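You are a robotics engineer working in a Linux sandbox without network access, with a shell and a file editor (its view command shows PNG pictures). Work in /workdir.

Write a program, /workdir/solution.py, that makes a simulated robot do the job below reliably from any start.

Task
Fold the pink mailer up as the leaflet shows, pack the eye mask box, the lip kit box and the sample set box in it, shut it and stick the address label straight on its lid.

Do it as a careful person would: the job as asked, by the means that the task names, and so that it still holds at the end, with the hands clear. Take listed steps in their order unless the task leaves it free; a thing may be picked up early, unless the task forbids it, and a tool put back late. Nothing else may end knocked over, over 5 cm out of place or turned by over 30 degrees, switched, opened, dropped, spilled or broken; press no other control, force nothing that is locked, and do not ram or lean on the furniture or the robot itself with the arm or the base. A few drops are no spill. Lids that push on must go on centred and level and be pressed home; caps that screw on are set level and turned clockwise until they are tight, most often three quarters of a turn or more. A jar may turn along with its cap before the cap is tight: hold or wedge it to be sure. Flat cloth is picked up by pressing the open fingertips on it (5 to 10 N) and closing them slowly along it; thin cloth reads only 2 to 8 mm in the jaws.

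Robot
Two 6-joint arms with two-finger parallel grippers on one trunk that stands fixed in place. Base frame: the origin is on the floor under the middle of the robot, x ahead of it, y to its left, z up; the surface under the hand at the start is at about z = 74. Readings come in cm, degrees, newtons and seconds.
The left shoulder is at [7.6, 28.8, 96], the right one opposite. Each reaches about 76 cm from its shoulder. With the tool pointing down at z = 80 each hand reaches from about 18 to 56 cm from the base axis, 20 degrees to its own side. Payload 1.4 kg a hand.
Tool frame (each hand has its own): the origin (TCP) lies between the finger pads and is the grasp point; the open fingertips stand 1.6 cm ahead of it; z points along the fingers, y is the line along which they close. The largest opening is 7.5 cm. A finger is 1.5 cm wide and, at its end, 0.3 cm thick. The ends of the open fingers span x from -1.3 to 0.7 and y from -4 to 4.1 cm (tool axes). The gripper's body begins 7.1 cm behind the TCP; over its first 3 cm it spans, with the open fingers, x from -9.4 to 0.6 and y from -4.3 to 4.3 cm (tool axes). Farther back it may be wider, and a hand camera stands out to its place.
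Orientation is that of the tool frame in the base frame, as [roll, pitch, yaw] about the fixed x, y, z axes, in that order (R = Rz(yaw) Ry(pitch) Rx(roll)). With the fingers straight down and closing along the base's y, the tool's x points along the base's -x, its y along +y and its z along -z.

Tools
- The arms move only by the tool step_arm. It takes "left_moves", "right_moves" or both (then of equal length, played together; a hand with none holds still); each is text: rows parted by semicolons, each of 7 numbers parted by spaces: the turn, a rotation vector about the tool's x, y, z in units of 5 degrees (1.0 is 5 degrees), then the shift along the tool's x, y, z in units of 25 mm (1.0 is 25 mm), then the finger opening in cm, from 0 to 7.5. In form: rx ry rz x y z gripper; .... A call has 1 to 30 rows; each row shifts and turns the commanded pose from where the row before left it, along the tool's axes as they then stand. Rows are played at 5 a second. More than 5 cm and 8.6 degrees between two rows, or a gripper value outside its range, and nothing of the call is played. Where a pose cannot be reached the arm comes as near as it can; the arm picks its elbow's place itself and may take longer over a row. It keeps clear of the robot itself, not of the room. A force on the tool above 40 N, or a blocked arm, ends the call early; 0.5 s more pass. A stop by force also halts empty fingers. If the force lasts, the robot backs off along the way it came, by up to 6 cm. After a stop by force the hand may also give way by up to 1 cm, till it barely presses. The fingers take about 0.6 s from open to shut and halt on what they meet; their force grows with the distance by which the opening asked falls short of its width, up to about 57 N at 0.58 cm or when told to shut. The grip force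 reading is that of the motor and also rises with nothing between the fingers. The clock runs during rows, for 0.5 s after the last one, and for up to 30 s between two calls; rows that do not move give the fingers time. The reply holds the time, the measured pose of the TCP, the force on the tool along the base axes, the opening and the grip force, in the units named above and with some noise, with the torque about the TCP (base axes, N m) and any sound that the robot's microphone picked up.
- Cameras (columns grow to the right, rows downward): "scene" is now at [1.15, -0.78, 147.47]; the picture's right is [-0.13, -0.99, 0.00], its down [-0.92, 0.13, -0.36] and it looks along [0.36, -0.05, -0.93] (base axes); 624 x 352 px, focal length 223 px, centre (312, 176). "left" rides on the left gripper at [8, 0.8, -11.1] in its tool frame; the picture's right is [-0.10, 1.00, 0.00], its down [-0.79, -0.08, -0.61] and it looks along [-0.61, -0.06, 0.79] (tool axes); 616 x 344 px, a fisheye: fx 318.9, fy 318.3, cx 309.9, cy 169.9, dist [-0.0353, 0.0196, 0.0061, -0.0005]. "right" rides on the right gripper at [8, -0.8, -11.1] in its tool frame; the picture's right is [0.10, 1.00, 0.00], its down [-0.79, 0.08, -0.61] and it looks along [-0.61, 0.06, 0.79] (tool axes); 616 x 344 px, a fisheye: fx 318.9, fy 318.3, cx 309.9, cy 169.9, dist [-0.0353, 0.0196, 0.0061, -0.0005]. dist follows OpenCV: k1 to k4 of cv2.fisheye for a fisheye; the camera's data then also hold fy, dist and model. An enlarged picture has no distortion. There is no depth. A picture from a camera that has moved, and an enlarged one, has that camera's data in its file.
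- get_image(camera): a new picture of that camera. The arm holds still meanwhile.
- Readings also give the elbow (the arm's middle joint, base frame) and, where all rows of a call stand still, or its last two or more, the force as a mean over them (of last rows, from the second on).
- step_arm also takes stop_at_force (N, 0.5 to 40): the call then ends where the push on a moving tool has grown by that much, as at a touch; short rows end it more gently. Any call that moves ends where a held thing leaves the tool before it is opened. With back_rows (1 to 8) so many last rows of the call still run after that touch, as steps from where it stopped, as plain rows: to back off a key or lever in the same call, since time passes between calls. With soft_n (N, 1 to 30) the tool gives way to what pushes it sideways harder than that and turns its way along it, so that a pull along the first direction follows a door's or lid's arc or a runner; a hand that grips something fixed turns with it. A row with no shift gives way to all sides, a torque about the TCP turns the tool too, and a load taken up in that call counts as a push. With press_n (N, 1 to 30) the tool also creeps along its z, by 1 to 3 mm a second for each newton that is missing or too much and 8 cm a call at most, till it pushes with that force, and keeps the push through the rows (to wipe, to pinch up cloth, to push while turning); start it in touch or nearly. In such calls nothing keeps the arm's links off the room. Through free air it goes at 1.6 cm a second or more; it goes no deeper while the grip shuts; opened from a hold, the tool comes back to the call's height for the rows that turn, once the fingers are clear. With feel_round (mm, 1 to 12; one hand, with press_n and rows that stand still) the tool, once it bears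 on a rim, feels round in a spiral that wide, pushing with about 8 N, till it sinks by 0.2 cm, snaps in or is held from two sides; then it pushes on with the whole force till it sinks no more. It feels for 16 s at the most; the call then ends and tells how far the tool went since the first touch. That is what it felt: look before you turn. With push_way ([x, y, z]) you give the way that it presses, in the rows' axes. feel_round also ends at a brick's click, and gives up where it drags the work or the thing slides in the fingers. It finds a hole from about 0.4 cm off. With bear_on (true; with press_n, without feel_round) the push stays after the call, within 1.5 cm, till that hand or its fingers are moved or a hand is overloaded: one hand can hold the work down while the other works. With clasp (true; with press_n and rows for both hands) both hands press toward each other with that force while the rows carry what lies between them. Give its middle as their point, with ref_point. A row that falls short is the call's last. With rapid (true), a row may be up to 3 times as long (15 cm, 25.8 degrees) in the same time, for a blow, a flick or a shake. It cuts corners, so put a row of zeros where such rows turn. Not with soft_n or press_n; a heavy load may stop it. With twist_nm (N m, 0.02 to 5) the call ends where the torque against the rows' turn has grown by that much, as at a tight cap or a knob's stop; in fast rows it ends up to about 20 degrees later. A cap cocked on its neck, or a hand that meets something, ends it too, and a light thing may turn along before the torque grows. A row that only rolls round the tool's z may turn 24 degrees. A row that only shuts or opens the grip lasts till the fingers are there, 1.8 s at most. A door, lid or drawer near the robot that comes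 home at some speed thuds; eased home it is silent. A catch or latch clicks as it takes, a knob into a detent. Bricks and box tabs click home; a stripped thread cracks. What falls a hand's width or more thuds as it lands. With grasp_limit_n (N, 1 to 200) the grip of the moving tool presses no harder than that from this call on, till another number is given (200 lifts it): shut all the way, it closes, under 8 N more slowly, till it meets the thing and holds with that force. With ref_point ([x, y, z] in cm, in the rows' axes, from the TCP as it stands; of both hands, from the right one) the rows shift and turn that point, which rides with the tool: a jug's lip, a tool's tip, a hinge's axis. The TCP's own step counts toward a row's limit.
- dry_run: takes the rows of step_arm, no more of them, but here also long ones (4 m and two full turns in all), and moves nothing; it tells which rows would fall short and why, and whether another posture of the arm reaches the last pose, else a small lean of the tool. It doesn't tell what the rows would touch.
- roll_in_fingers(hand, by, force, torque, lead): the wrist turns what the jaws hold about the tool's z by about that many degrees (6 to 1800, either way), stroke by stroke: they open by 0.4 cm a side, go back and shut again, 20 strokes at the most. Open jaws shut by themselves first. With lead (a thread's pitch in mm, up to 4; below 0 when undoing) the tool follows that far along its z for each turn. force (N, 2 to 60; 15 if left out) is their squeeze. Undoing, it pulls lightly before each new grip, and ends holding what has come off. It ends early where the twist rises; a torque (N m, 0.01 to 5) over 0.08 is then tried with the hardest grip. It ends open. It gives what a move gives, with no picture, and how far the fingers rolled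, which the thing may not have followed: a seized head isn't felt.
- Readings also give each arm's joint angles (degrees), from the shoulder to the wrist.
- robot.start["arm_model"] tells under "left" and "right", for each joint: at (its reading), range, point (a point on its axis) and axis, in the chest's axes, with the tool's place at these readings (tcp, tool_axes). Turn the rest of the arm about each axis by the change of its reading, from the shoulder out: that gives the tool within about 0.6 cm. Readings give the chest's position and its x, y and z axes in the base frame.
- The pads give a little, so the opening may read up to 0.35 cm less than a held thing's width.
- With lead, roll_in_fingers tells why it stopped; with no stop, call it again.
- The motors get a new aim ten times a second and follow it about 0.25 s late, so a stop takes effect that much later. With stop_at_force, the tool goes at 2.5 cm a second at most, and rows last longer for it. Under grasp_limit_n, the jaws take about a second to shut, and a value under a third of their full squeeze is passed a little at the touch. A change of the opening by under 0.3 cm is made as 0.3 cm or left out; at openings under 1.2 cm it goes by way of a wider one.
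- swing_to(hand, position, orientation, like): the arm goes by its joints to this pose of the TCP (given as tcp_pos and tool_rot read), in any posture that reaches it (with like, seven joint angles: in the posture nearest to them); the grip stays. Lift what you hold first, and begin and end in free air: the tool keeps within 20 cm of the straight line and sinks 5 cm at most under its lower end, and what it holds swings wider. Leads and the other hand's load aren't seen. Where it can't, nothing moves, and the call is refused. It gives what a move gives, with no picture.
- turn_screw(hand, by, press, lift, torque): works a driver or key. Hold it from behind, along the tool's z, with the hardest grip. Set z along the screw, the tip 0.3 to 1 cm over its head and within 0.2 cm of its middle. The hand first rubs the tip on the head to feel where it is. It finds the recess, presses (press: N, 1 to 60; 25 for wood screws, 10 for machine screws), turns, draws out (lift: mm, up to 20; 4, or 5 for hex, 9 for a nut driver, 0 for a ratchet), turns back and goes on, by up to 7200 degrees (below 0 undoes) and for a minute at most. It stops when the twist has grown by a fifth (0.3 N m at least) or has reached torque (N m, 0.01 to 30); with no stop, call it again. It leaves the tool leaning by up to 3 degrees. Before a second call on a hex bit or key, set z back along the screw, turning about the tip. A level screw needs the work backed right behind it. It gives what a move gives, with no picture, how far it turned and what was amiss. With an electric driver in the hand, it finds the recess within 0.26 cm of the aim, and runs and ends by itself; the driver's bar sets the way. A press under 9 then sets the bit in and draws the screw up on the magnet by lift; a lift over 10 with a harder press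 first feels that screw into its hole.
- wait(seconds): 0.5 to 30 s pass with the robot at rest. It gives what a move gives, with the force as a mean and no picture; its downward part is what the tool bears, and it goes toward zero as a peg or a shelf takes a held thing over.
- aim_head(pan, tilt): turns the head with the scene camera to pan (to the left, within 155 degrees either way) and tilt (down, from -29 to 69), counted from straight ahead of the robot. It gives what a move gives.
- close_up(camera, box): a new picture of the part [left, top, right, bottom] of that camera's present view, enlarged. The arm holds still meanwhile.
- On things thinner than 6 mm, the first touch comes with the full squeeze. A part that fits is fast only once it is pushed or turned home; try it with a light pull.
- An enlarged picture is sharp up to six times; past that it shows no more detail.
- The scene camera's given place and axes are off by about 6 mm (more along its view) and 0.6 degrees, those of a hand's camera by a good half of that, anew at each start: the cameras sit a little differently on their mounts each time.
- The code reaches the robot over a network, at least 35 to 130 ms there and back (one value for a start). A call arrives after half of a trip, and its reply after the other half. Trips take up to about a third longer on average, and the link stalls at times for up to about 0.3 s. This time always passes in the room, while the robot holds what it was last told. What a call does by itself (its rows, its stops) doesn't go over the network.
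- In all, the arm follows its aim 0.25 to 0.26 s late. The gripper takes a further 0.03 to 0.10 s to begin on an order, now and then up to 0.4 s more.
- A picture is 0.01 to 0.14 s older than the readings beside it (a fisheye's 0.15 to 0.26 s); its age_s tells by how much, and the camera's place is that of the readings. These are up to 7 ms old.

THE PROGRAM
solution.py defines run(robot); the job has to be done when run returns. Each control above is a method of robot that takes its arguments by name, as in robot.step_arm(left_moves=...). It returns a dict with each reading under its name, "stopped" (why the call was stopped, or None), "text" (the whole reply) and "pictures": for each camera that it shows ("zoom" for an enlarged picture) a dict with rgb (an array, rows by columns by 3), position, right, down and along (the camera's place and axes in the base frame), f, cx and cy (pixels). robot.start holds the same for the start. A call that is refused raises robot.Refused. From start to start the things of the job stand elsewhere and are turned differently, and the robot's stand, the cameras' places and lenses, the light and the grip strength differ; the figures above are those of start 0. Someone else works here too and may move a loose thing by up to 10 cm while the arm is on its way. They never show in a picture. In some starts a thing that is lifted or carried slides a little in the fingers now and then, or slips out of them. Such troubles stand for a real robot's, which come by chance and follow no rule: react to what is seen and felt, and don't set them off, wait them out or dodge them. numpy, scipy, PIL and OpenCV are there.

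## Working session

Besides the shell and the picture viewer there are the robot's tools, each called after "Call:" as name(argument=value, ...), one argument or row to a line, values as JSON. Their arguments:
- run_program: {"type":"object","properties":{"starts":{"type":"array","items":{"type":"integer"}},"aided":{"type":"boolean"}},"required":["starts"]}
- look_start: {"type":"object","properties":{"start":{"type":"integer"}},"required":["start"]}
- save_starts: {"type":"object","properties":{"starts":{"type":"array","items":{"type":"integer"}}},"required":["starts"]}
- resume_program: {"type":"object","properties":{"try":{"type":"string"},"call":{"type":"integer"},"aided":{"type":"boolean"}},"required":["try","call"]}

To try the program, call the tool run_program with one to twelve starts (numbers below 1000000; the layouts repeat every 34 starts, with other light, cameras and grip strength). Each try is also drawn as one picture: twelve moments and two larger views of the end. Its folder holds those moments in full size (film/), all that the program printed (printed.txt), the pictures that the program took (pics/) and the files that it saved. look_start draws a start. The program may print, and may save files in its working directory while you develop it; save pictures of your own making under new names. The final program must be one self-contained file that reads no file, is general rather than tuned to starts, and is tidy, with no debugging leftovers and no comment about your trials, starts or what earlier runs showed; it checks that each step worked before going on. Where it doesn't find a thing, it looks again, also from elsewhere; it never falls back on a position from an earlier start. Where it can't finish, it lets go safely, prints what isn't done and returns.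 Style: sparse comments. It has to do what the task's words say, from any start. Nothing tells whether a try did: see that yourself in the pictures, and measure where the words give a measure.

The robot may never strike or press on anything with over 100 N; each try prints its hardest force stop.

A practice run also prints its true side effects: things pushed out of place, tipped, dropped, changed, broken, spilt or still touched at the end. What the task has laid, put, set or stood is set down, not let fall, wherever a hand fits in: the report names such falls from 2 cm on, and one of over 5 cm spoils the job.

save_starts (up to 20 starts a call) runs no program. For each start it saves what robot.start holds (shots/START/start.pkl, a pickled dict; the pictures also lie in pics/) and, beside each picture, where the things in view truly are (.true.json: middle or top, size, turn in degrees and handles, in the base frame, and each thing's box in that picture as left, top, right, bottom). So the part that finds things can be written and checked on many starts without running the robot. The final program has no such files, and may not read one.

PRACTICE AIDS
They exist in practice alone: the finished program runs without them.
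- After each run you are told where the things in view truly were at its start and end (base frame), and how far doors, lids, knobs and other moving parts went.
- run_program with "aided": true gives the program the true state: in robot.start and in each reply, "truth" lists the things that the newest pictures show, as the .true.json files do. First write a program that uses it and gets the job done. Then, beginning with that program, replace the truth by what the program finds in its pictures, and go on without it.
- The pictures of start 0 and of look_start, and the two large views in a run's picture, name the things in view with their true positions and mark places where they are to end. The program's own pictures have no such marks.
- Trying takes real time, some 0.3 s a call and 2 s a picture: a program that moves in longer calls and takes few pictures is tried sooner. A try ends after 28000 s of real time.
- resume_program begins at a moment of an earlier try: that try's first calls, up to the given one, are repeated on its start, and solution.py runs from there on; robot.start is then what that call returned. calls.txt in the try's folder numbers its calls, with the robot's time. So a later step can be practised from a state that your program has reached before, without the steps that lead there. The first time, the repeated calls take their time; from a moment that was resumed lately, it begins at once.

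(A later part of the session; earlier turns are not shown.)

```bash
cd /workdir && sed -n 1100,1700p solution.py
```

```text
def find_label(view):
    """Coarse pose of the evenly white label on its evenly dark feeder, and how well (up to 1) it matches."""
    plan = Plan(view, TABLE + Label.HEIGHT, (2, 72), (12, 78), 0.4)
    blank = cv2.morphologyEx(plan.light, cv2.MORPH_CLOSE, cv2.getStructuringElement(cv2.MORPH_ELLIPSE, (7, 7)))
    grid = np.stack(np.meshgrid(*[np.arange(-11.2, 11.3, 0.4)] * 2), -1)

    def mean(image, shape):
        return cv2.matchTemplate(image, np.float32(shape / shape.sum()), cv2.TM_CCORR)

    def shade(image, shape):
        level = mean(image, shape)
        return level, np.sqrt(np.abs(mean(image ** 2, shape) - level ** 2))

    best = (-np.inf,)
    for yaw in range(-180, 180, 5):
        own = grid @ rz(yaw)[:2, :2]
        beyond = (np.abs(own) - Label.HALF).max(-1)
        # The trunk may hide the label's near end.
        white, stains = shade(blank, (beyond < -0.3) & (own[..., 1] > -3))
        dark, glints = shade(plan.light, (beyond > 0.4) & (np.abs(own - (0, 3.55)).max(-1) < 5.6))
        beside = mean(plan.light, (np.abs(np.abs(own[..., 0]) - 7.3) < 0.7) & (np.abs(own[..., 1] - 3.5) < 5))
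        match = (np.minimum(white - dark, 1) - stains - glints) * mean(np.float32(plan.seen), beyond < 0)
        _, score, _, cell = cv2.minMaxLoc(match * np.clip(1 + beside - dark, 0.7, 1))
        best = max(best, (score, *(plan.xy(cell) + 11.2), yaw))
    return Label(V(*best[1:3], TABLE + Label.HEIGHT), rz(best[3])), best[0]


def trace_label(view, white, start, rise, droop):
    """Fit the label to its outline in an image of whiteness: the label and the share of the outline found."""
    own = square_outline(16)
    rim, outward = np.c_[own[:, :2] * Label.HALF, 0 * own[:, 0]], np.c_[own[:, 2:], 0 * own[:, 0]]
    label, x, info = start, np.zeros(5), np.diag(V(2, 2, rise, 8, droop) ** -2.0)
    for reach in (1.2, 0.9, 0.6, 0.3):
        steps = np.arange(-reach - 0.3, reach + 1.31, 0.05)
        points = label.centre + (rim[:, None] + steps[:, None] * outward[:, None]) @ label.R.T
        line = view.sample(white, view.px(points))
        # Closing wipes out the print.
        line = cv2.morphologyEx(line, cv2.MORPH_CLOSE, np.ones((1, 19), np.uint8))[:, :-20]
        inside, outside, slope = line[:, :-12], line[:, 12:], line[:, 4:-8] - line[:, 8:-4]
        edge = (inside > np.percentile(line[:, :4], 70) - 0.3) & (inside - outside > 0.12)
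        score = np.where(edge, slope, 0) * np.exp(-0.5 * (steps[6:-26] / reach) ** 2)
        found = (score.max(1) > 0.04) & view.sees(points[:, -21])
        if found.sum() < 8:
            return start, 0.0
        offset = steps[6 + score.argmax(1)][found]
        sight = rim + (label.centre - view.eye) @ label.R
        parallax = -(outward * sight).sum(1) / sight[:, 2]
        J = np.c_[outward[:, :2], parallax, np.radians(np.cross(rim, outward)[:, 2]),
                  np.radians(Label.PINCH - rim[:, 1]) * parallax][found]
        step = np.zeros(5)
        for _ in range(6):
            weight = 100 / (1 + ((offset - J @ step) / (0.4 * reach)) ** 2) ** 2
            step = np.linalg.solve(J.T @ (J * weight[:, None]) + info, J.T @ (weight * offset) - info @ x)
        x += step
        label = Label(start(*x[:3]), start.R @ rz(x[3])).raised(x[4], Label.PINCH)
    return label, (np.abs(offset - J @ step) < 0.2).mean() * found.mean()


def fit_label(view, start, rise=0.05, droop=0.1):
    """The best fit of the label from several places round the start."""
    white = np.log(view.rgb.min(-1)) - 1.5 * view.red
    fits = [trace_label(view, white, Label(start(x, y), start.R), rise, droop)
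            for x in (0, -1.2, 1.2) for y in (0, -1, 1)]
    return max(fits, key=lambda fit: fit[1] - 0.07 * apart(fit[0], start, 8))


def find_table(view):
    """The table top as a block, from the edges that run along and across it."""
    depth, width = 55.0, 119.0
    plan = Plan(view, TABLE, (22, 95), (-72, 88), 0.5)
    colour = np.stack([plan.light, 2 * plan.red, 2 * plan.blue], -1)

    def edges(strip, axis):
        change = np.median(np.roll(strip, 1, axis) - np.roll(strip, -1, axis), 1 - axis)
        return np.minimum(np.linalg.norm(change, axis=-1), 0.15)[1:-1]

    xs, ys = plan.points[0, 1:-1, 0], plan.points[1:-1, 0, 1]
    across, right, left = edges(colour[70:170], 1), edges(colour[:, 16:86], 0), edges(colour[:, 6:46], 0)
    back = max(np.arange(60, 92, 0.5),
               key=lambda x: np.interp(x, xs, across) + 0.3 * np.interp(x - depth, xs, across, 0))
    side = max(np.arange(-70, -33, 0.5), key=lambda y: np.interp(y, ys, right) + np.interp(y + width, ys, left))
    return Block(V(back - depth / 2, side + width / 2, TABLE - 1), np.eye(3), V(depth / 2, width / 2, 1))


def find_leaflet(view, table):
    """The leaning leaflet as a block, and the share of its outline that shows brighter inside."""
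    half = V(21, 14.85, 0.3)
    own = square_outline(12)
    corner = table.centre + table.half
    centres = corner + np.mgrid[-26:-3:0.7, -38:-12:0.7, 13.3:14].reshape(3, -1).T
    best = (-np.inf, None)
    for yaw in range(-110, -69, 2):
        R = rz(yaw) @ rx(60)
        rims = [(own[:, :2] * half[:2] + k * own[:, 2:]) @ R.T[:2] for k in (-0.55, 0.55)]
        inner, outer = (view.sample(view.light, view.px(centres[:, None] + rim)) for rim in rims)
        score = np.clip((inner - outer) / 0.15, -0.3, 1).mean(1)
        best = max(best, (score.max(), Block(centres[score.argmax()], R, half)), key=lambda option: option[0])
    return best[::-1]


class Job:
    """The robot and what it knows of the things on the table."""

    def __init__(self, robot):
        self.rig = Rig(robot)
        self.rig.obstacles = self.obstacles
        self.left, self.right = self.rig.left, self.rig.right
        self.m = self.table = self.label = None
        self.wall, self.leaflet, self.cartons = [], [], {}
        self.shift, self.left_y, self.overlap = np.zeros(2), 0.0, 0.45

    def fixtures(self):
        return self.wall + self.leaflet + (self.label.blocks if self.label else [])

    def things(self):
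        return self.fixtures() + [carton.block for carton in self.cartons.values()]

    def obstacles(self):
        return self.things() + (self.m.blocks() if self.m else [])

    def arm(self, side):
        """The arm on that side of the mailer; +1 is its right."""
        return self.right if side > 0 else self.left

    def place(self, x, y, yaw):
        """The mailer at a working place, shifted clear of the things around."""
        return Mailer.lying(*(self.shift + (x, y)), yaw, self.m.angles)

    def park(self, *arms):
        self.rig.move({arm: [arm.rest] for arm in arms})

    def spread_arms(self):
        self.rig.move({arm: [at(V(4, 58 * arm.side, 98), ori(95 * arm.side)).freely()]
                       for arm in (self.left, self.right)})

    def views(self, centre, half):
        """Ever new views of a place: enlarged, past the spread arms, with the head turned, and from the hands."""
        rig = self.rig
        yield rig.scene_view(centre, half)
        self.spread_arms()
        yield rig.scene_view(centre, half)
        for pan in (25, -25, 0):
            rig.call("aim_head", pan=pan, tilt=62)
            yield rig.scene_view()
        arm = self.left if centre[1] > 0 else self.right
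        for offset in ((0, 0), (-8, 12), (-8, -12)):
            spot = V(min(centre[0], 42), centre[1], TABLE + 26) + (*offset, 0)
            pose = at(spot, ori(bearing(spot - arm.points[0]), 20))
            if arm.rate([pose], self.obstacles()) > 2:
                rig.go(arm, pose.freely(), pose)
                yield rig.hand_view(arm)

    def find(self, name, finder, centre, half, enough=0.6):
        for view in self.views(centre, half):
            thing, score = finder(view)
            if score > enough:
                return thing
        raise Failed(f"the {name} was not found")

    def look(self, free=None, arm=None, shift=1.0, spin=3.0, lift=0.0, half=32):
        """Fit the mailer and its free creases {name: spread} to new pictures; returns how far it has strayed."""
        known, middle = self.m, self.m.rim().mean(0)
        views = [self.rig.scene_view(middle, half)] + ([self.rig.hand_view(arm)] if arm else [])
        fit = fit_creases(views, known, shift, spin, free or {}, lift)
        if fit.share < 0.45:
            views[0] = self.rig.scene_view(middle, 45)
            other = fit_creases(views, Silhouette(views[0], known).best_place(known), 1.5, 4.0, free or {}, lift)
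            fit = other if other.count > 1.25 * fit.count else fit
        self.m = fit.mailer
        return np.linalg.norm(self.m.centre - known.centre) + abs(wrap(self.m.yaw - known.yaw)) / 6


def map_room(job, view):
    job.table = table = find_table(view)
    job.wall = [Block(table.centre + V(table.half[0] + 5, 0, 30), np.eye(3), V(5, 100, 40))]
    leaflet, share = find_leaflet(view, table)
    if share > 0.5:
        foot = leaflet.centre - 13.3 * Z + 2 * unit(leaflet.R[:, 1] * (1, 1, 0))
        job.leaflet = [leaflet, Block(foot, rz(bearing(leaflet.R[:, 0])), V(21, 9.7, 0.5))]


def calibration_views(job, arm):
    """Pictures of the flat blank from several postures of the arm."""
    m, views = job.m, []
    spots = sorted((m(u, v) for u, v in ((0, 0), (0, 6), (0, 12), (0, 18), (10, 0), (-10, 0))),
                   key=lambda p: np.linalg.norm(p[:2] - (45, 0)))
    for heading, tilt, roll, height in ((15, 10, 0, 15), (75, 12, 0, 10), (45, 30, 55, 9)):
        R = ori(-arm.side * heading, tilt, -arm.side * roll)
        sight = R @ unit(V(-7.4, 0, 12.7))
        poses = (at(p + sight * height / sight[2], R, 7.5) for p in spots)
        pose = next((pose for pose in poses if arm.rate([pose], job.things(), arm.other.aim) > 0.5), None)
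        if pose:
            job.rig.go(arm, pose.freely(), pose)
            views.append(job.rig.hand_view(arm))
    job.park(arm)
    return views


def recast(job, view):
    """Correct the places that were found before the scene camera was calibrated."""
    things = [job.label, *job.cartons.values()]
    pixels = [view.px(thing.centre) for thing in things]
    view.place()
    job.label, *cartons = (thing._replace(centre=view.on_level(px, thing.centre[2]))
                           for thing, px in zip(things, pixels))
    job.cartons = {carton.name: carton for carton in cartons}
    map_room(job, view)


def survey(job):
    """Find everything on the table and calibrate the arms and the cameras against the flat blank."""
    rig = job.rig
    job.spread_arms()
    rig.call("aim_head", pan=0, tilt=62)
    whole = rig.scene_view()
    map_room(job, whole)
    job.label = job.find("address label", find_label, V(34, 42, TABLE + Label.HEIGHT), 42)
    for name in Carton.KINDS:
        locate_carton(job, name)
    job.m = job.find("mailer", find_blank, V(40, 5, TABLE), 60)
    for _ in range(3):
        job.look(shift=1.5, spin=4.0, half=42)
        views = [rig.scene_view(), rig.scene_view(job.m(0, 7), 42)]
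        priors = {None: (np.zeros(6), np.diag(rig.HEAD_SPREAD ** -2.0))}
        for arm in (job.right, job.left):
            own = calibration_views(job, arm)
            priors[arm] = calibrate_camera(arm, own)
            views += own
        # All pictures must show the blank at one place.
        if job.look(half=42) < 0.6:
            fit = fit_mailer(views, job.m, priors=priors)
            if fit.share > 0.4:
                job.m = fit.mailer
                recast(job, whole)
                return
        rig.head_error, job.left.error, job.right.error = np.zeros(6), *np.zeros((2, len(Arm.SPREAD)))
        job.spread_arms()
    raise Failed("the cameras do not agree on the mailer's place")


def apart(thing, other, spread=14.0):
    """How far apart two places of a thing are, counting its turn at the distance spread from its centre."""
    swing = np.radians(np.linalg.norm(rotvec(thing.R @ other.R.T)))
    return np.hypot(np.linalg.norm(thing.centre - other.centre), spread * swing)


def on_table(job, point, margin):
    return (np.abs(point - job.table.centre) < job.table.half - margin)[:2].all()


def finger_way(arm, points, blocks):
    """Poses of the closed fingertips along the points, or None where the arm cannot go there."""
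    for tilt in (16, 26, 4):
        way = [at(p, ori(bearing(p - arm.points[0]), tilt), 0) for p in points]
        if arm.rate([way[0].moved(3 * Z), *way, way[-1].moved(3 * Z)], blocks, floor=1.0) > 1.0:
            return way
    return None


def shove(job, thing, goal, contacts, rim, spread, blocks):
    """One push with a fingertip that brings a thing nearer to the goal; returns the place it should then have.

    contacts are points on its sides with their outward normals; spread is the mean lever of its friction.
    """
    start, options = Block(thing.centre, thing.R, None), []
    margin = min(1.5, distance(blocks, rim).min() - 0.2)
    for point, normal in contacts:
        spin = np.cross(normal, point - start.centre) / spread ** 2
        step = 2 / np.linalg.norm(np.cross(spin, point - start.centre) - normal)
        place, Q, tips = start, np.eye(3), [point + 2.2 * normal, point + 0.4 * normal]
        while len(tips) < 14 and distance(blocks, np.array(tips)).min() > 1.5:
            place = Block(place.centre - step * Q @ normal, turn(np.degrees(step * spin)) @ place.R, None)
            Q = place.R @ start.R.T
            tips = tips + [place.centre + Q @ (tips[1] - start.centre)]
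            if distance(blocks, place.centre + (rim - start.centre) @ Q.T).min() < margin:
                break
            if on_table(job, place.centre, 8) and all(on_table(job, p, 1.5) for p in tips):
                options.append((apart(place, goal, spread), tips, place))
    for cost, tips, place in sorted(options, key=lambda option: option[0]):
        if cost > apart(start, goal, spread) - 0.4:
            break
        for arm in sorted((job.left, job.right), key=lambda arm: -arm.side * tips[-1][1]):
            way = finger_way(arm, tips[::-1], blocks)
            if way:
                way, press = way[::-1], -4 * Z * (tips[0][2] < TABLE + 0.5)
                job.rig.go(arm, way[0].moved(4 * Z).freely(), way[0].moved(Z))
                job.rig.go(arm, *[pose.pushing(press) for pose in way], speed=1.2)
                job.rig.go(arm, way[-1].moved(0.5 * (way[-2].p - way[-1].p) + Z), way[-2].moved(5 * Z), arm.rest)
                return place
    return None


def locate_carton(job, name):
    job.cartons[name] = job.find(name, lambda view: find_carton(view, name, job.table), V(44, -27, TABLE), 48, 0.7)


def carton_way(job, carton, goal, vias=(), cant=np.eye(3)):
    """Poses from over a carton, by its grasp and the via points, to its goal; None where the arm cannot do it."""
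    arm, opening = job.right, min(carton.size[1] + 2.2, 7.5)
    blocks = job.wall + job.m.blocks("lid", "tuck", "wingR", "outerR", "front")
    start, end = (c.points((0, 0, -1)) + 0.35 * Z for c in (carton, goal))
    stops = [start + 2.8 * Z, *(vias or [end + 2.8 * Z])]
    best = (-np.inf, None)
    for along, lean in product((0, -2, 2), (15, 25, 5, 35, -8, 42, -20)):
        def grasp(point, heading, grip=0, cant=np.eye(3)):
            return at(point + along * rz(heading)[:, 0], cant @ ori(heading, lean), grip)

        for heading in carton.yaw + V(0, 180):
            first = grasp(start, heading, opening)
            begin = [first.back(4.5).moved(1.5 * Z), first]
            if arm.rate(begin) < 0:
                continue
            for change in wrap(goal.yaw - heading, 180) + V(0, 180, -180):
                way = begin + [grasp(stops[0] + t * (stops[1] - stops[0]), heading + t * change)
                               for t in np.linspace(0, 1, 6)]
                way += [grasp(point, heading + change, 0, cant) for point in (*stops[2:], end)]
                room = min(arm.rate(way, blocks, floor=-0.5), 2.0)
                if room > -0.5 and arm.rate(way) > 0.3:
                    score = room - abs(change) / 600 - abs(along) / 5 - abs(lean - 12) / 50
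                    best = max(best, (score, way), key=lambda option: option[0])
        if best[0] > 1.3:
            break
    return best[1]


def rake_carton(job, carton):
    """Drag a carton that cannot be grasped into the arm's reach, with the fingertips behind or on it."""
    arm, out = job.right, unit((carton.centre - V(42, -32, 0)) * (1, 1, 0))
    behind = carton.points((0, 0, -1)) + (((carton.rim() - carton.centre) @ out).max() + 2.3) * out + 0.4 * Z
    for point, press in ((behind, 0), (behind - 1.3 * out, 0), (carton.points((0, 0, 1)), 7)):
        for tilt in (42, 16, -12, -25):
            pose = at(point, ori(bearing(point - arm.points[0]), tilt), 3.5)
            drag = [pose.moved(-t * out).pushing(-press * Z) for t in (0, 9)]
            way = [pose.moved(3.5 * Z), *drag, pose.moved(-8 * out + 6 * Z)]
            if arm.rate(way, job.wall) > 1.0 and arm.joints_for(pose)[0][2] < STIFF_ELBOW:
                job.rig.go(arm, way[0].freely(), *way[1:], speed=1.5)
                return


def move_carton(job, name, goal, *route):
    """Set a carton down at its goal; False if it has to be looked for again."""
    rig, arm, carton = job.rig, job.right, job.cartons[name]
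    for _ in range(3):
        way = carton_way(job, carton, goal, *route)
        if not way:
            rake_carton(job, carton)
            return False
        rig.go(arm, way[0].freely(), way[0], way[0])
        found, share = refit_carton(rig.hand_view(arm), carton)
        if share < 0.5:
            return False
        moved = np.linalg.norm(found.centre - carton.centre) > 2 or abs(wrap(found.yaw - carton.yaw, 180)) > 12
        job.cartons[name] = carton = found
        if not moved:
            break
    way = carton_way(job, carton, goal, *route)
    if moved or not way:
        return False

    def held():
        return abs(arm.opening - carton.size[1] + 0.1) < 0.6

    rig.go(arm, *[way[1].moved(height * Z) for height in (2.8, 1, 0.5, 0.2, 0)], speed=1.5)
    rig.go(arm, *[way[1].opened(0)] * 6, grasp_limit_n=12)
    for part in (way[2:-1], [way[-1].moved(0.5 * Z)]):
        if not held():
            rig.grip(arm, min(arm.opening + 1.2, 7.5))
            return False
        rig.go(arm, *part, speed=2)
    rest, free = way[-1].moved(-0.15 * Z), carton.size[1] + 1.2
    rig.go(arm, rest, speed=0.4)
    arrived = held()
    rig.go(arm, *[rest.opened(free)] * 3, way[-2].opened(free).back(0 if route else 3), grasp_limit_n=200)
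    job.cartons[name] = goal
    return arrived


def parking_place(job, carton, limit):
    """A free spot on the table to the right of the limit, if possible one that the arm can take it to, or None."""
    low, spots = job.table.centre - job.table.half, []
    others = [other.block for other in job.cartons.values() if other.name != carton.name] + job.m.blocks()
    for y in np.arange(limit - carton.size[1] / 2 - 1, low[1] + 3.5, -1.5):
        for x in np.arange(max(low[0] + 6, 32), 57):
            spot = Carton(carton.name, V(x, y, TABLE + carton.size[2] / 2), 0.0)
            if distance(others, spot.rim()).min() > 2.5 and np.hypot(x - 6, y + 30) < 52:
                spots += [spot] * all(np.linalg.norm(spot.centre - other.centre) > 6 for other in spots)
    return next((spot for spot in spots[:4] if carton_way(job, carton, spot)), spots and spots[0])


def clear_cartons(job):
    """Put the cartons that lie where the blank will be folded aside."""
    limit = min(job.left_y - 25, job.shift[1] - (29 if abs(wrap(job.m.yaw + 100)) < 50 else 33))
    for name in sorted(job.cartons, key=lambda name: job.cartons[name].centre[1]):
        for _ in range(4):
            carton = job.cartons[name]
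            spot = carton.rim()[:, 1].max() > limit + 0.5 and parking_place(job, carton, limit)
            if not spot or move_carton(job, name, spot):
                break
            job.park(job.right)
            locate_carton(job, name)


def in_mailer(job, carton):
    """Whether a carton that was found as if it stood on the table is in the mailer, where it shows farther back."""
    u, v, _ = job.m.local(carton.centre)
    return abs(u) < 9 and -6 < v < 8


def pack(job):
    """Stack the cartons in the mailer, each left of the last, so that the lid's right wing can swing down past them."""
    rig, level = job.rig, TABLE + CARD
    for (name, (size, *_)), u in zip(Carton.KINDS.items(), (-0.3, -0.9, -1.6)):
        for _ in range(6):
            job.park(job.right)
            job.look(dict(lid=2, wingL=4, wingR=6, tuck=2))
            locate_carton(job, name)
            m = job.m
            if in_mailer(job, job.cartons[name]):
                break
            goal = Carton(name, V(*m(u, 0.3)[:2], level + size[2] / 2 + 0.3), m.yaw)
            if move_carton(job, name, goal, [m(23, -2, 3.5), m(18, -1, 9), m(u, -0.2, 9)], turn(8 * m.R[:, 0])):
                rig.go(job.right, job.right.goal.moved(2 * Z - 5 * m.R[:, 1]))
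                break
        else:
            raise Failed(f"the {name} could not be packed")
        del job.cartons[name]
        level += size[2]
    job.park(job.right)
    job.look(dict(lid=2, wingL=4, wingR=6, tuck=2))
    view = rig.scene_view(V(44, -20, TABLE), 48)
    for name in Carton.KINDS:
        carton, share = find_carton(view, name, job.table)
        if share > 0.8 and not in_mailer(job, carton):
            raise Failed(f"the {name} is not in the mailer")


def ear_pose(m, angle, lean, grip=0, radius=2.4, height=2.9, slope=None, finger=0):
    """Fingers pointing at the back right ear's crease along the slope, their tips where it would be at that angle."""
    R, (c, s) = m.bent(earBR=angle if slope is None else slope).frame("earBR"), cs(lean)
    point = m.bent(earBR=angle).on("earBR", 8.98 + radius, 5.9 + height)
    return at(point, tool(R @ V(-c, -s, 0), R[:, 2]), grip, finger)


def scoop_pose(m, lean, angle, radius, slope=82):
    return ear_pose(m, angle, lean, 4, radius, slope=slope, finger=-1)


def handle_pose(m, angle, wall, grip=0):
    return ear_pose(m.bent(back=wall), angle, 34, grip, height=3.6)


def side_tool(m, side, tilt, lean):
    """Fingers closing across a side wall, pointing inward by the tilt and towards the lid by the lean."""
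    (c, s), (cl, sl) = cs(tilt), cs(lean)
    return tool(m.R @ V(-side * s * cl, sl, -c * cl), m.R @ V(-c, 0, side * s))


def front_pose(m, angle, grip, off=0.0):
    """The left hand's pinch of the front wall from above."""
    m = m.bent(front=angle)
    R, (c, s) = m.frame("front"), cs(32)
    return at(m.on("front", -4.5, -9.7, CARD / 2 + off), tool(R @ V(s, c, 0), R[:, 2]), grip)


def choose_places(job):
    """Shift the working places so that the blank and the left hand stay clear of the feeder, leaflet and wall."""
    blocks, blank = job.fixtures(), job.m

    def blank_room(shift):
        job.shift = shift
        rims = np.vstack([job.place(36, 1, -113).rim(), job.place(39, 1, -96).bent(back=60).rim()])
        return min(distance(blocks, rims).min(), 2.5) + shift @ (0.5, 0.15)

    def hand_room(y):
        m = Mailer.lying(39, y, -88, blank.angles).bent(back=88)
        return 0.1 * y + sum(min(*[job.left.clearance(job.left.joints_for(pose)[0], blocks, 0) for pose in way], 2.0)
                             for way in (flap_approach(m, -1), back_ear_way(m, -1)[:6]))

    job.shift = max((V(x, y) for x in (0, -1, -2) for y in range(0, -9, -1)), key=blank_room)
    job.left_y = max(range(-4, -17, -2), key=hand_room)


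def drag_places(m, goal):
    return [m.towards(goal, share) for share in np.linspace(0, 1, 2 + int(apart(m, goal) / 3))]


def plan_scoop(job, goal):
    """The right hand's lean and the left hand's hold for taking the blank to the goal by its ear, or None."""
    m, things, arm = job.m, job.things(), job.right
    places = drag_places(m, goal)
    room = [distance(things, place.rim()).min() for place in places]
    if min(room) < min(1.0, room[0], room[-1]) - 0.3 or not on_table(job, m(16, 8.8), 1):
        return None
    for lean in (0, -8, 8, -15):
        poses = [scoop_pose(m, lean, *p) for p in ((0, 7), (56, 5.4), (3, 7, 48), (42, 2.4, 45))]
        way = [poses[0].moved(6 * Z), *poses, *[ear_pose(place, 45, lean) for place in places]]
        if arm.rate(way, things, floor=1.0) < 1.0:
            continue
        joints = [arm.joints_for(pose)[0] for pose in poses]
        if max(q[2] for q in joints[:2]) > STIFF_ELBOW:
            continue
        for point in (m(u, v, CARD) for u, v in ((-4, 5), (-7, 5), (-4, 8.8), (-11, 3))):
            for tilt, swing in ((12, 8), (12, -30), (20, 0), (3, 0)):
                hold = at(point, ori(bearing(point - job.left.points[0]) + swing, tilt), 7)
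                if all(job.left.rate([hold, hold.moved(8 * Z)], things, q, 1.5) > 1.5 for q in joints):
                    return lean, hold
    return None


def shove_blank(job):
    m, goal = job.m, job.place(36, -2, -100)
    edges = ((19, 5.5, Y), (19, -5.5, -Y), (22.4, 3, X), (22.4, -3, X), (7.7, 26, X), (13.5, 19.3, X), (3.5, 29.3, Y),
             (4, -12.1, -Y), (10, -11.9, -Y), (14.4, -8.5, X), (14.4, 8.5, X))
    contacts = [(m(k * u, v), m.R @ (normal * (k, 1, 1))) for u, v, normal in edges for k in (-1, 1)]
    place = shove(job, m, goal, contacts, m.rim(), 14.5, job.things())
    if not place:
        raise Failed("the blank cannot be brought within reach")
    job.m = m.placed(place.centre, place.R)
    job.look(shift=2, spin=8, half=42)


def scoop(job, lean, hold):
    """Lift the back right ear off the table and pinch it, while the left hand holds the blank; False if that missed."""
    rig, arm, left, planned = job.rig, job.right, job.left, job.m
    over = scoop_pose(planned, lean, 0, 7)
    rig.go(left, hold.moved(8 * Z).freely(), hold.moved(3 * Z))
    rig.go(arm, over.moved(6 * Z).freely(), over.moved(3 * Z), over.moved(3 * Z))
    if job.look(dict(earBR=2 + planned["earBR"] / 2), arm) > 2.5:
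        return False
    m, hold = job.m, hold.carried(planned, job.m)
    inward = -m.R[:, 0]

    def tip(*place):
        return scoop_pose(m, lean, *place)

    rig.move({left: [hold.moved(Z), hold, hold.pushing(-16 * Z)], arm: [tip(0, 7).moved(1.3 * Z)]}, speed=0.7)
    if m["earBR"] < 18:
        down, edge = tip(-0.5, 6.44), tip(-0.5, 5.44)
        rig.go(arm, down, down.pushing(-4 * Z), edge.pushing(-3 * Z), edge.pushing(6 * inward - 4 * Z), speed=0.7)
        # Easing off lets the fingertip sink to the table again, so that it bears on the whole edge of the card.
        rig.go(arm, *[edge.pushing(a * inward - b * Z) for a, b in ((2.5, 7), (2.5, 7), (6, 7), (6, 3.5))])
        rig.go(arm, *[tip(a, 5.44).pushing(6 * (cs(a / 2)[0] * inward - cs(a / 2)[1] * Z)) for a in range(4, 57, 4)])
        rig.go(arm, tip(45, 6.2), tip(25, 8, 65), speed=2)
    rig.go(arm, tip(6, 7, 48), speed=2)
    rig.go(arm, tip(9, 5, 48), tip(20, 3.6, 48), tip(42, 2.4, 45), speed=1)
    rig.go(arm, *[ear_pose(m, 45, lean, grip, finger=-1) for grip in (3, 2, 1)], *[ear_pose(m, 45, lean)] * 3)
    rig.go(left, hold.moved(Z), hold.moved(8 * Z), left.rest)
    job.m = m.bent(earBR=42)
    return PINCHED < arm.opening < 1


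def release(job, *arms, opening=3.0, back=8.0):
    """Open the fingers of the hands that are down where they are, and draw them back."""
    poses = {arm: arm.pose.opened(max(opening, arm.opening)) for arm in arms if arm.tip()[2] < TABLE + 18}
    if poses:
        job.rig.move({arm: [pose] * 3 + [pose.back(back)] for arm, pose in poses.items()}, grasp_limit_n=200)


def fetch_blank(job):
    """Bring the flat blank to the working place; ends with its back right ear in the right hand."""
    rig, arm, goal = job.rig, job.right, job.place(36, 1, -113).bent(earBR=42)
    job.park(job.left, arm)
    job.look(half=42)
    for _ in range(8):
        for _ in range(12):
            plan = plan_scoop(job, goal)
            if plan:
                break
            shove_blank(job)
        if plan and scoop(job, *plan):
            lean = plan[0]
            drag = [ear_pose(m.bent(back=6), 45, lean) for m in drag_places(job.m, goal)]
            rig.go(arm, *drag, ear_pose(goal, 42, lean), speed=2)
            job.m = goal
            if arm.opening > PINCHED and job.look() < 3:
                m = job.m
                rig.go(arm, *[ear_pose(m, 42, lean, 1.5)] * 2, handle_pose(m, 42, 0, 1.5), *[handle_pose(m, 42, 0)] * 4)
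                if arm.opening > PINCHED:
                    return
        release(job, arm, back=4)
        job.park(job.left, arm)
        job.m = job.m.bent(earBR=min(job.m["earBR"], 12))
        job.look(dict(earBR=8), half=42)
    raise Failed("the blank could not be picked up")


def take_stock(job):
    """Let go of the mailer and see how its walls and ears have sprung back."""
    release(job, job.left, job.right, opening=4)
    job.park(job.left, job.right)
    job.m = Mailer.lying(*job.m.t[:2], job.m.yaw, job.m.angles).bent(front=42, back=42)
    job.look(dict(front=12, back=12), shift=2, spin=8, half=42)
    job.look(dict(front=3, back=4, lid=2, earBR=10, earFR=8, earBL=8, earFL=8), half=42)


def regain_ear(job):
    """Take the back right ear again where it stands."""
    rig, arm, m, wall = job.rig, job.right, job.m, job.m["back"]
    if wall < 16:
        return fetch_blank(job)
    wide = handle_pose(m, max(m["earBR"], 42 - wall / 3), wall, 5.5)
```

```bash
cd /workdir && sed -n 1700,2100p solution.py
```

```text
    wide = handle_pose(m, max(m["earBR"], 42 - wall / 3), wall, 5.5)
    rig.go(arm, wide.back(7).freely(), wide, speed=2)
    rig.go(arm, wide.opened(2), *[wide.opened(0)] * 4)


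def crease_back_wall(job):
    """Fold the back wall well over by its ear and keep it there, so that it will stand by itself."""
    rig, arm = job.rig, job.right

    def sweep(wall):
        m = first.towards(last, np.clip((wall - 20) / 70, 0, 1))
        return handle_pose(m, np.interp(wall, (0, 60, 90, 115), (42, 22, 10, 0)), wall)

    for _ in range(4):
        first, last = job.m, job.place(38, 0, -80)
        if arm.opening > PINCHED:
            rig.go(arm, *[sweep(wall) for wall in (*range(10, 141, 10), 145) if wall > first["back"]])
            rig.call("wait", seconds=25)
            rig.go(arm, *map(sweep, range(140, 79, -10)))
            job.m = last.bent(back=80, earBR=14)
        if arm.opening > PINCHED:
            return
        take_stock(job)
        regain_ear(job)
    raise Failed("the back wall could not be creased")


def catch_front_wall(job):
    """Lean the back wall back till the floor tips up, take the front wall and set the floor down again."""
    rig, left, right = job.rig, job.left, job.right
    first, last = job.m, job.place(39, 1, -102)
    leaning = [handle_pose(first.towards(last, t), 14 + 10 * t, 80 - 40 * t) for t in np.linspace(0, 1, 6)]
    rig.go(right, *leaning, speed=2, spin=4)
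    if right.opening < PINCHED:
        return False
    job.m = last.placed(last.centre, turn(-26 * last.R[:, 0]) @ last.R).bent(back=66, earBR=24)
    job.look(dict(back=6, lid=3, front=2 + last["front"] / 4, wingR=8), lift=1.2)
    tipped = job.m
    wide = front_pose(tipped, 30, 7, -1.5)
    rig.go(left, wide.back(6).moved(6 * Z).freely(), wide.back(6), wide, speed=2)
    rig.go(left, *[front_pose(tipped, 30, *p) for p in ((5, -1), (3, -0.5), (1, 0), (0, 0), (0, 0), (0, 0))])
    if left.opening < PINCHED:
        release(job, left, opening=7)
        job.park(left)
        rig.go(right, *leaning[::-1], speed=2, spin=4)
        job.m = first
        return False
    flat, shares = job.place(39, 1, -96), np.linspace(0, 1, 8)
    rig.move({left: [front_pose(tipped.towards(flat, t), 30 + 62 * t, 0) for t in shares],
              right: [handle_pose(last.towards(flat, t), 24, 40 + 50 * t, 1.5) for t in shares]}, together=True)
    job.m = flat.bent(back=75, earBR=15)
    release(job, right, back=6)
    job.park(right)
    return left.opening > PINCHED


def regain_front_wall(job):
    """Pinch a front wall that has sprung back half way, and bring it upright to the working place."""
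    rig, left, m, angle = job.rig, job.left, job.m, job.m["front"]
    rig.go(left, front_pose(m, angle, 5).back(7).freely(), front_pose(m, angle, 5), speed=2)
    rig.go(left, front_pose(m, angle, 2), *[front_pose(m, angle, 0)] * 4)
    if left.opening < PINCHED:
        return False
    job.m = job.place(42, 0, -99)
    way = [front_pose(m.towards(job.m, t), angle + (92 - angle) * t, 0) for t in np.linspace(0, 1, 8)]
    rig.go(left, *way, speed=1.5)
    return left.opening > PINCHED


def raise_front_wall(job):
    """Ends with the left hand holding the front wall upright and the floor down on the table."""
    rig, left = job.rig, job.left
    for _ in range(5):
        if regain_front_wall(job) if job.m["front"] > 32 else catch_front_wall(job):
            rig.go(left, left.goal.pushing(-6 * Z), speed=1)
            rig.go(left, left.pose.opened(0), *[left.pose.opened(1.5)] * 3)
            job.m = job.m.bent(front=68)
            job.look(dict(front=8, back=8, lid=1, earBR=10, wingR=8))
            m = job.m = job.m.bent(front=90)
            rig.go(left, front_pose(m, 85, 1.5), *[front_pose(m, 91, 0)] * 4, front_pose(m, 91, 0).pushing(-3 * Z))
            if left.opening > PINCHED:
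                return
        take_stock(job)
        if job.m["front"] <= 32:
            regain_ear(job)
            crease_back_wall(job)
    raise Failed("the front wall could not be raised")


def back_ear_way(m, side):
    """Poses in which a fingertip pushes a back ear right round; low down where the wall is loose, or it would open."""
    name, loose, outward = "earB" + "LR"[side > 0], m["back"] < 82, side * m.R[:, 0]
    m = m.bent(back=63) if loose else m
    way = [at(m.bent(**{name: a}).on(name, side * 12.4, 7.5 if loose else 8.3, -0.35),
              side_tool(m, side, 45, np.interp(a, (0, 130), (18 * (side < 0), 42))), 0)
           for a in (-20, *range(0, 166 if loose else 196, 15))]
    return [way[0].moved(5 * outward + 5 * Z).freely(), way[0].moved(3 * outward), *way]


def front_ear_way(m, side):
    def tip(angle):
        c, s = cs(angle)
        height, tilt, lean = (3.8, 20, np.interp(angle, (0, 120), (10, 0))) if side > 0 else (4.6, 35, 16)
        point = m(side * (9 + 3.6 * c + 0.4 * s), -5.9 + 3.6 * s - 0.6 * c, height)
        return at(point, side_tool(m, side, tilt, lean), 0)

    return [tip(-30).moved(8 * Z).freely(), tip(-30).moved(3 * Z), *map(tip, range(-30, 181, 15))]


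def push_ear(job, side, way, seconds):
    rig, arm = job.rig, job.arm(side)
    rig.go(arm, *way[:3])
    rig.go(arm, *way[3:], speed=2)
    rig.call("wait", seconds=float(seconds))
    rig.go(arm, *way[:6:-1], way[7].moved(5 * side * job.m.R[:, 0] + 7 * Z))


def fold_ears(job, side, enough, holds=(1, 1)):
    """Push the back and the front ear of a side round; the longer (s) they are held, the less they spring back."""
    back, front = "earB" + "LR"[side > 0], "earF" + "LR"[side > 0]
    for seconds in (holds, np.maximum(holds, 12), (20, 20)):
        if min(job.m[back], job.m[front]) >= enough:
            return
        if job.m[back] < enough:
            loose = job.m["back"] < 82
            push_ear(job, side, back_ear_way(job.m, side), seconds[0] + 9 * loose)
            job.m = job.m.bent(back=61 if loose else job.m["back"], **{back: 82})
        if job.m[front] < enough:
            push_ear(job, side, front_ear_way(job.m, side), seconds[1])
            job.m = job.m.bent(**{front: 88})
        job.park(job.arm(side))
        job.look({"front": 2, "back": 5, "lid": 1, "wingR": 5, back: 12, front: 12}, half=28)
    if min(job.m[back], job.m[front]) < enough - 10:
        raise Failed("an ear does not stay folded")


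def pull_back_wall(job):
    """Pinch the back right ear from above and pull its wall upright; it falls back less far than before."""
    rig, arm, m = job.rig, job.right, job.m

    def ear(wall, grip, angle=90):
        point = m.bent(back=wall, earBR=angle).on("earBR", 12.18, 9.1)
        return at(point, side_tool(m, 1, 0, 35 + 0.4 * (wall - 90)), grip)

    wide = ear(m["back"], 5, m["earBR"])
    rig.go(arm, wide.back(8).freely(), wide)
    rig.go(arm, ear(m["back"], 2), *[ear(m["back"], 0)] * 4, grasp_limit_n=200)
    if arm.opening > PINCHED:
        rig.go(arm, *[ear(wall, 0) for wall in (*np.linspace(m["back"], 94, 5), 94)])
        rig.go(arm, *[ear(84, 0)] * 2)
        job.m = m.bent(back=76)
    release(job, arm, back=7)
    job.look(dict(front=2, back=5, earBR=8, earFR=6))


def clamp_ears(job):
    """Pinch both right ears lightly, drag the back one down till its wall is upright and grip; False if it is not."""
    rig, arm, m = job.rig, job.right, job.m

    def both(wall, grip):
        """Only the last centimetre of the fingers grips, so their tips have to be in the gap between the ears."""
        point = m.bent(back=wall, earBR=90).on("earBR", 14.42 + job.overlap, 7.2)
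        return at(point, side_tool(m, 1, 0, 22 + 0.4 * (wall - 77)), grip)

    wall = m["back"]
    wide = both(wall, 6).moved(2.5 * max(cs(m["earBR"])[0], 0) * m.R[:, 0])
    rig.go(arm, wide.back(9).freely(), wide)
    rig.settle(arm, both(wall, 1.5))
    start = arm.goal
    # The first touch on thin card is often harder than asked for.
    for opening in (1.5, 1.9, 1.3, 1.7, 2.1, 1.4, 1.8, 2.2, 1.6, 2.0):
        rig.go(arm, *[start.opened(opening)] * 3, grasp_limit_n=4)
        rig.go(arm, *[start.opened(0)] * 7, grasp_limit_n=1)
        if arm.squeeze < 9:
            break
    for _ in range(9):
        short = 87 - job.m["back"]
        if abs(short) < 2.5 or wall > 106 or not PINCHED < arm.opening < DOUBLE:
            break
        wall += np.sign(short) * np.clip(0.7 * abs(short) + 4 * (wall == m["back"]), 3, 10)
        rig.go(arm, *[both(wall, 0).moved(start.p - both(m["back"], 0).p)] * 2, speed=0.5)
        job.look(dict(back=5, lid=0.5), shift=0.3, spin=1)
    rig.go(arm, *[arm.goal] * 5, grasp_limit_n=200)
    return PINCHED < arm.opening < DOUBLE and 83 < job.m["back"] < 91


def clamp_walls(job):
    """With the left hand on the front wall, get both walls upright in one pinch of the right hand."""
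    for _ in range(7):
        fold_ears(job, 1, 66)
        if job.m["back"] < 72:
            pull_back_wall(job)
        if job.m["back"] < 69:
            continue
        if clamp_ears(job):
            release(job, job.left, opening=2)
            job.park(job.left)
            job.m = job.m.bent(earBR=88, earFR=88)
            if walls_upright(job):
                return
            regain_walls(job)
        else:
            release(job, job.right, back=9)
            job.overlap += -0.25 if job.overlap > 0.1 else 0.7
            job.m = job.m.bent(back=min(job.m["back"], 75))
            job.look(dict(front=2, back=6, earBR=8, earFR=6))
    raise Failed("the back wall could not be set upright")


def walls_upright(job):
    """Whether the right hand still has both ears; a wall that it has lost springs far back."""
    job.m = job.m.bent(front=89)
    job.look(dict(front=13, back=4, lid=1), spin=5)
    return job.right.opening > PINCHED and job.m["front"] > 80 and job.m["back"] > 81


def regain_walls(job):
    """Begin again at the front wall; the next pinch of the ears goes farther onto the one that was lost."""
    job.overlap = np.clip(job.overlap + 0.2 * (job.m["front"] <= 80) - 0.25 * (job.m["back"] <= 81), -0.05, 0.9)
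    take_stock(job)
    raise_front_wall(job)


def carry_box(job, arm, x, y, yaw, free, press=5):
    """Carry the mailer by the pinch that the arm has on it and press it on the table; False if it has strayed."""
    m, pose = job.m, arm.pose.opened(0)
    goal = Mailer.lying(x, y, yaw, m.angles)
    there = pose.carried(m, goal)
    job.rig.go(arm, pose.moved(1.5 * Z), there.moved(1.5 * Z), there.pushing(-press * Z), speed=1.5)
    job.m = goal
    return job.look(free) < 2.8


def flap_pose(m, side, u, z, grip, tilt, lean):
    """The inner fingertip at that place in the middle of a side flap."""
    return at(m(side * u, -0.3, z), side_tool(m, side, tilt, lean), grip, side)


def flap_approach(m, side):
    under = flap_pose(m, side, 20, 1.8, 0, 52, 10)
    return [under.moved(4.0 * side * m.R[:, 0] + height * Z) for height in (8, 1.5)] + [under]


def side_pose(m, side, grip, tilt=0, height=1.5):
    """A pinch of the folded side wall from above."""
    return at(m(side * 8.95, -0.3, height), side_tool(m, side, tilt, 25), grip)


def roll_side(job, side):
    """Roll a side flap over the ears and squeeze it till its tabs click into the floor; False if they do not."""
    rig, m, arm, end = job.rig, job.m, job.arm(side), "LR"[side > 0]
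    holder, hold = arm.other, arm.other.goal
    aside = at(hold.p + hold.R @ TIP, turn(-5 * side * m.R[:, 1]) @ hold.R, 0, push=hold.push)
    above, *under = flap_approach(m, side)

    def poses(*places):
        return [flap_pose(m, side, *place) for place in places]

    rig.move({holder: [aside.moved(4 * Z)], arm: [above.freely()]}, speed=1.5)
    rig.go(arm, *under)
    rig.move({holder: [hold], arm: poses((19.2, 4.2, 0, 52, 12))}, speed=1.0, together=True)
    over = poses((17.1, 7.7, 0, 52, 14), (13.7, 10.2, 1, 52, 16), (10.2, 11, 4, 52, 18), (7.8, 10.4, 6.5, 54, 20),
                 (6.5, 8.8, 7, 56, 20), (6.5, 7.2, 6.6, 58, 20), (6.9, 6, 6, 60, 20))
    rig.go(arm, *over[:-1], over[-1].pushing(-5 * Z), speed=1.5)
    clicks = rig.clicks
    for pose in poses((5.6, 5.2, 6, 40, 22), (5, 3.8, 5.6, 20, 24), (5.6, 2.4, 4.4, 5, 25),
                      (6.6, 1.7, 3.2, 0, 25), (7.9, 1.6, 1.6, 0, 25)):
        rig.go(arm, pose, speed=1.0, spin=5)
    for _ in range(4):
        rig.go(arm, *[side_pose(m, side, 0)] * 3, grasp_limit_n=200)
        if not DOUBLE < arm.opening < 2.5:
            break
        rig.move({arm: [side_pose(m, side, 0, -11).pushing(-9 * Z)], holder: [aside]}, spin=3, together=True)
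        rig.go(arm, side_pose(m, side, 1.5, -11), side_pose(m, side, 2.2, -11))
        rig.move({arm: [side_pose(m, side, 2.2)], holder: [hold]}, together=True)
        if rig.clicks > clicks:
            job.m = m.bent(**{"outer" + end: 90, "top" + end: 85, "inner" + end: 95})
            return True
    release(job, arm, opening=5, back=10)
    job.m = m.bent(**{"outer" + end: 45, "top" + end: 45, "inner" + end: 20})
    job.park(arm)
    job.look({"outer" + end: 13, "top" + end: 13, "inner" + end: 8})
    return False


def left_side(job):
    for _ in range(6):
        arrived = carry_box(job, job.right, 39, job.left_y, -88, dict(front=13, back=4, lid=1))
        if arrived and min(job.m["front"], job.m["back"]) > 81:
            fold_ears(job, -1, 85, (6, 20))
            if walls_upright(job) and roll_side(job, -1):
                return
        if not walls_upright(job):
            regain_walls(job)
            clamp_walls(job)
    raise Failed("the left wall did not click home")


def hold_left_wall(job):
    for _ in range(3):
        pinch = side_pose(job.m, -1, 0, height=2.5)
        if job.left.opening > 2.5:
            job.rig.go(job.left, pinch.opened(3).back(8).freely())
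        job.rig.go(job.left, pinch.opened(3), *[pinch] * 3, speed=2)
        if DOUBLE < job.left.opening < 1.4:
            return
        release(job, job.left, opening=4, back=9)
        job.park(job.left)
        job.look(dict(front=2, back=4, lid=1), shift=2, spin=6)
    raise Failed("the left wall was missed")


def right_side(job):
    hold_left_wall(job)
    release(job, job.right, back=9)
    job.park(job.right)
    job.look(dict(front=2, back=4, lid=1))
    for _ in range(4):
        if job.left.opening < DOUBLE:
            release(job, job.left, opening=4, back=9)
            job.look(dict(front=2, back=4, lid=1), shift=2, spin=6)
            hold_left_wall(job)
        carry_box(job, job.left, 39, 3, -92, dict(front=2, back=4, lid=1, earBR=8, earFR=8))
        fold_ears(job, 1, 80)
        if job.left.opening > DOUBLE and roll_side(job, 1):
            release(job, job.left, job.right, back=9)
            job.park(job.left, job.right)
            job.look(dict(front=1, back=4, lid=2, wingL=4, wingR=6, tuck=2))
            return
    raise Failed("the right wall did not click home")


WING_PINCH = {1: (5.0, 2.6, 12), -1: (6.8, 3.6, 30)}


def lid_pose(m, side, height, depth, lean, grip, off=0.0):
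    """Fingers in the lid's plane, coming from that side and leaning towards its crease."""
    R, (c, s) = m.frame("lid"), cs(lean)
    point = m.on("lid", side * (8.18 - depth), 12.19 + height, CARD / 2 + off)
    return at(point, tool(R @ V(-side * c, -s, 0), side * R[:, 2]), grip)


def wing_pinch(m, side, grip=0):
    return lid_pose(m, side, *WING_PINCH[side], grip, 0.35)


def wing_way(m, side):
    """Poses in which one finger pushes a wing right round, while the other passes behind the lid."""
    pinch, name = wing_pinch(m, side, 1.8), "wing" + "LR"[side > 0]

    def tip(angle, grip=7.5, radius=3.8):
        bent = m.bent(**{name: angle})
        push = np.interp(angle, (-20, 20, 120, 155), (0, 2, 2, 0)) * bent.frame(name)[:, 2]
        return at(bent.on(name, side * (8.18 + radius), 12.69 + WING_PINCH[side][0], -0.3), pinch.R, grip, side, push)

    return [tip(-40).back(5).freely(), *map(tip, range(-40, 141, 20)), tip(155, 7.5, 4.0), tip(160, 2.4, 3.8), pinch]


def tuck_pose(m, lid, tuck, grip=None):
    """The left hand astride the tuck flap's crease, one fingertip on the lid and one on the flap."""
    m, (c, s) = m.bent(lid=lid, tuck=tuck), cs(20)
    a, b = m.on("lid", -3, 19.64, 0), m.on("tuck", -3, 27.64, 0)
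    R = tool(c * np.cross(m.R[:, 0], unit(b - a)) + s * m.R[:, 0], a - b)
    return at(a, R, grip or np.linalg.norm(b - a), 1)


def hold_lid(job):
    rig, arm = job.rig, job.right
    for _ in range(3):
        wide = lid_pose(job.m, 1, 7, 2.6, 30, 5, -0.3)
        rig.go(arm, wide.back(11).freely(), wide.back(7))
        if job.look(dict(back=1, lid=3, wingL=4, wingR=6, tuck=2)) > 2.5:
            continue
        rig.go(arm, lid_pose(job.m, 1, 7, 2.6, 30, 5, -0.3), lid_pose(job.m, 1, 7, 2.6, 30, 2.5))
        if rig.grip(arm, 0) > PINCHED:
            return
        release(job, arm, opening=5, back=11)
    raise Failed("the lid was missed")


def fold_wing(job, side):
    """Fold a wing of the lid and pinch it flat, while the other hand holds the lid."""
    rig, arm, name = job.rig, job.arm(side), "wing" + "LR"[side > 0]
    rig.go(arm.other, arm.other.goal.pushing(-6 * Z))
    for _ in range(3):
        way = wing_way(job.m, side)
        rig.go(arm, *way[:2])
        rig.go(arm, *way[2:], speed=1.5)
        rig.grip(arm, 0, 30)
        if arm.opening > DOUBLE:
            job.m = job.m.bent(**{name: 170})
            return
        release(job, arm, opening=4, back=8)
        job.m = job.m.bent(**{name: 40})
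        job.look({"lid": 3, name: 20})
    raise Failed("a wing of the lid could not be folded")


def fold_wings(job):
    """Crease both wings; ends with the right one pinched against the lid."""
    def room(m):
```

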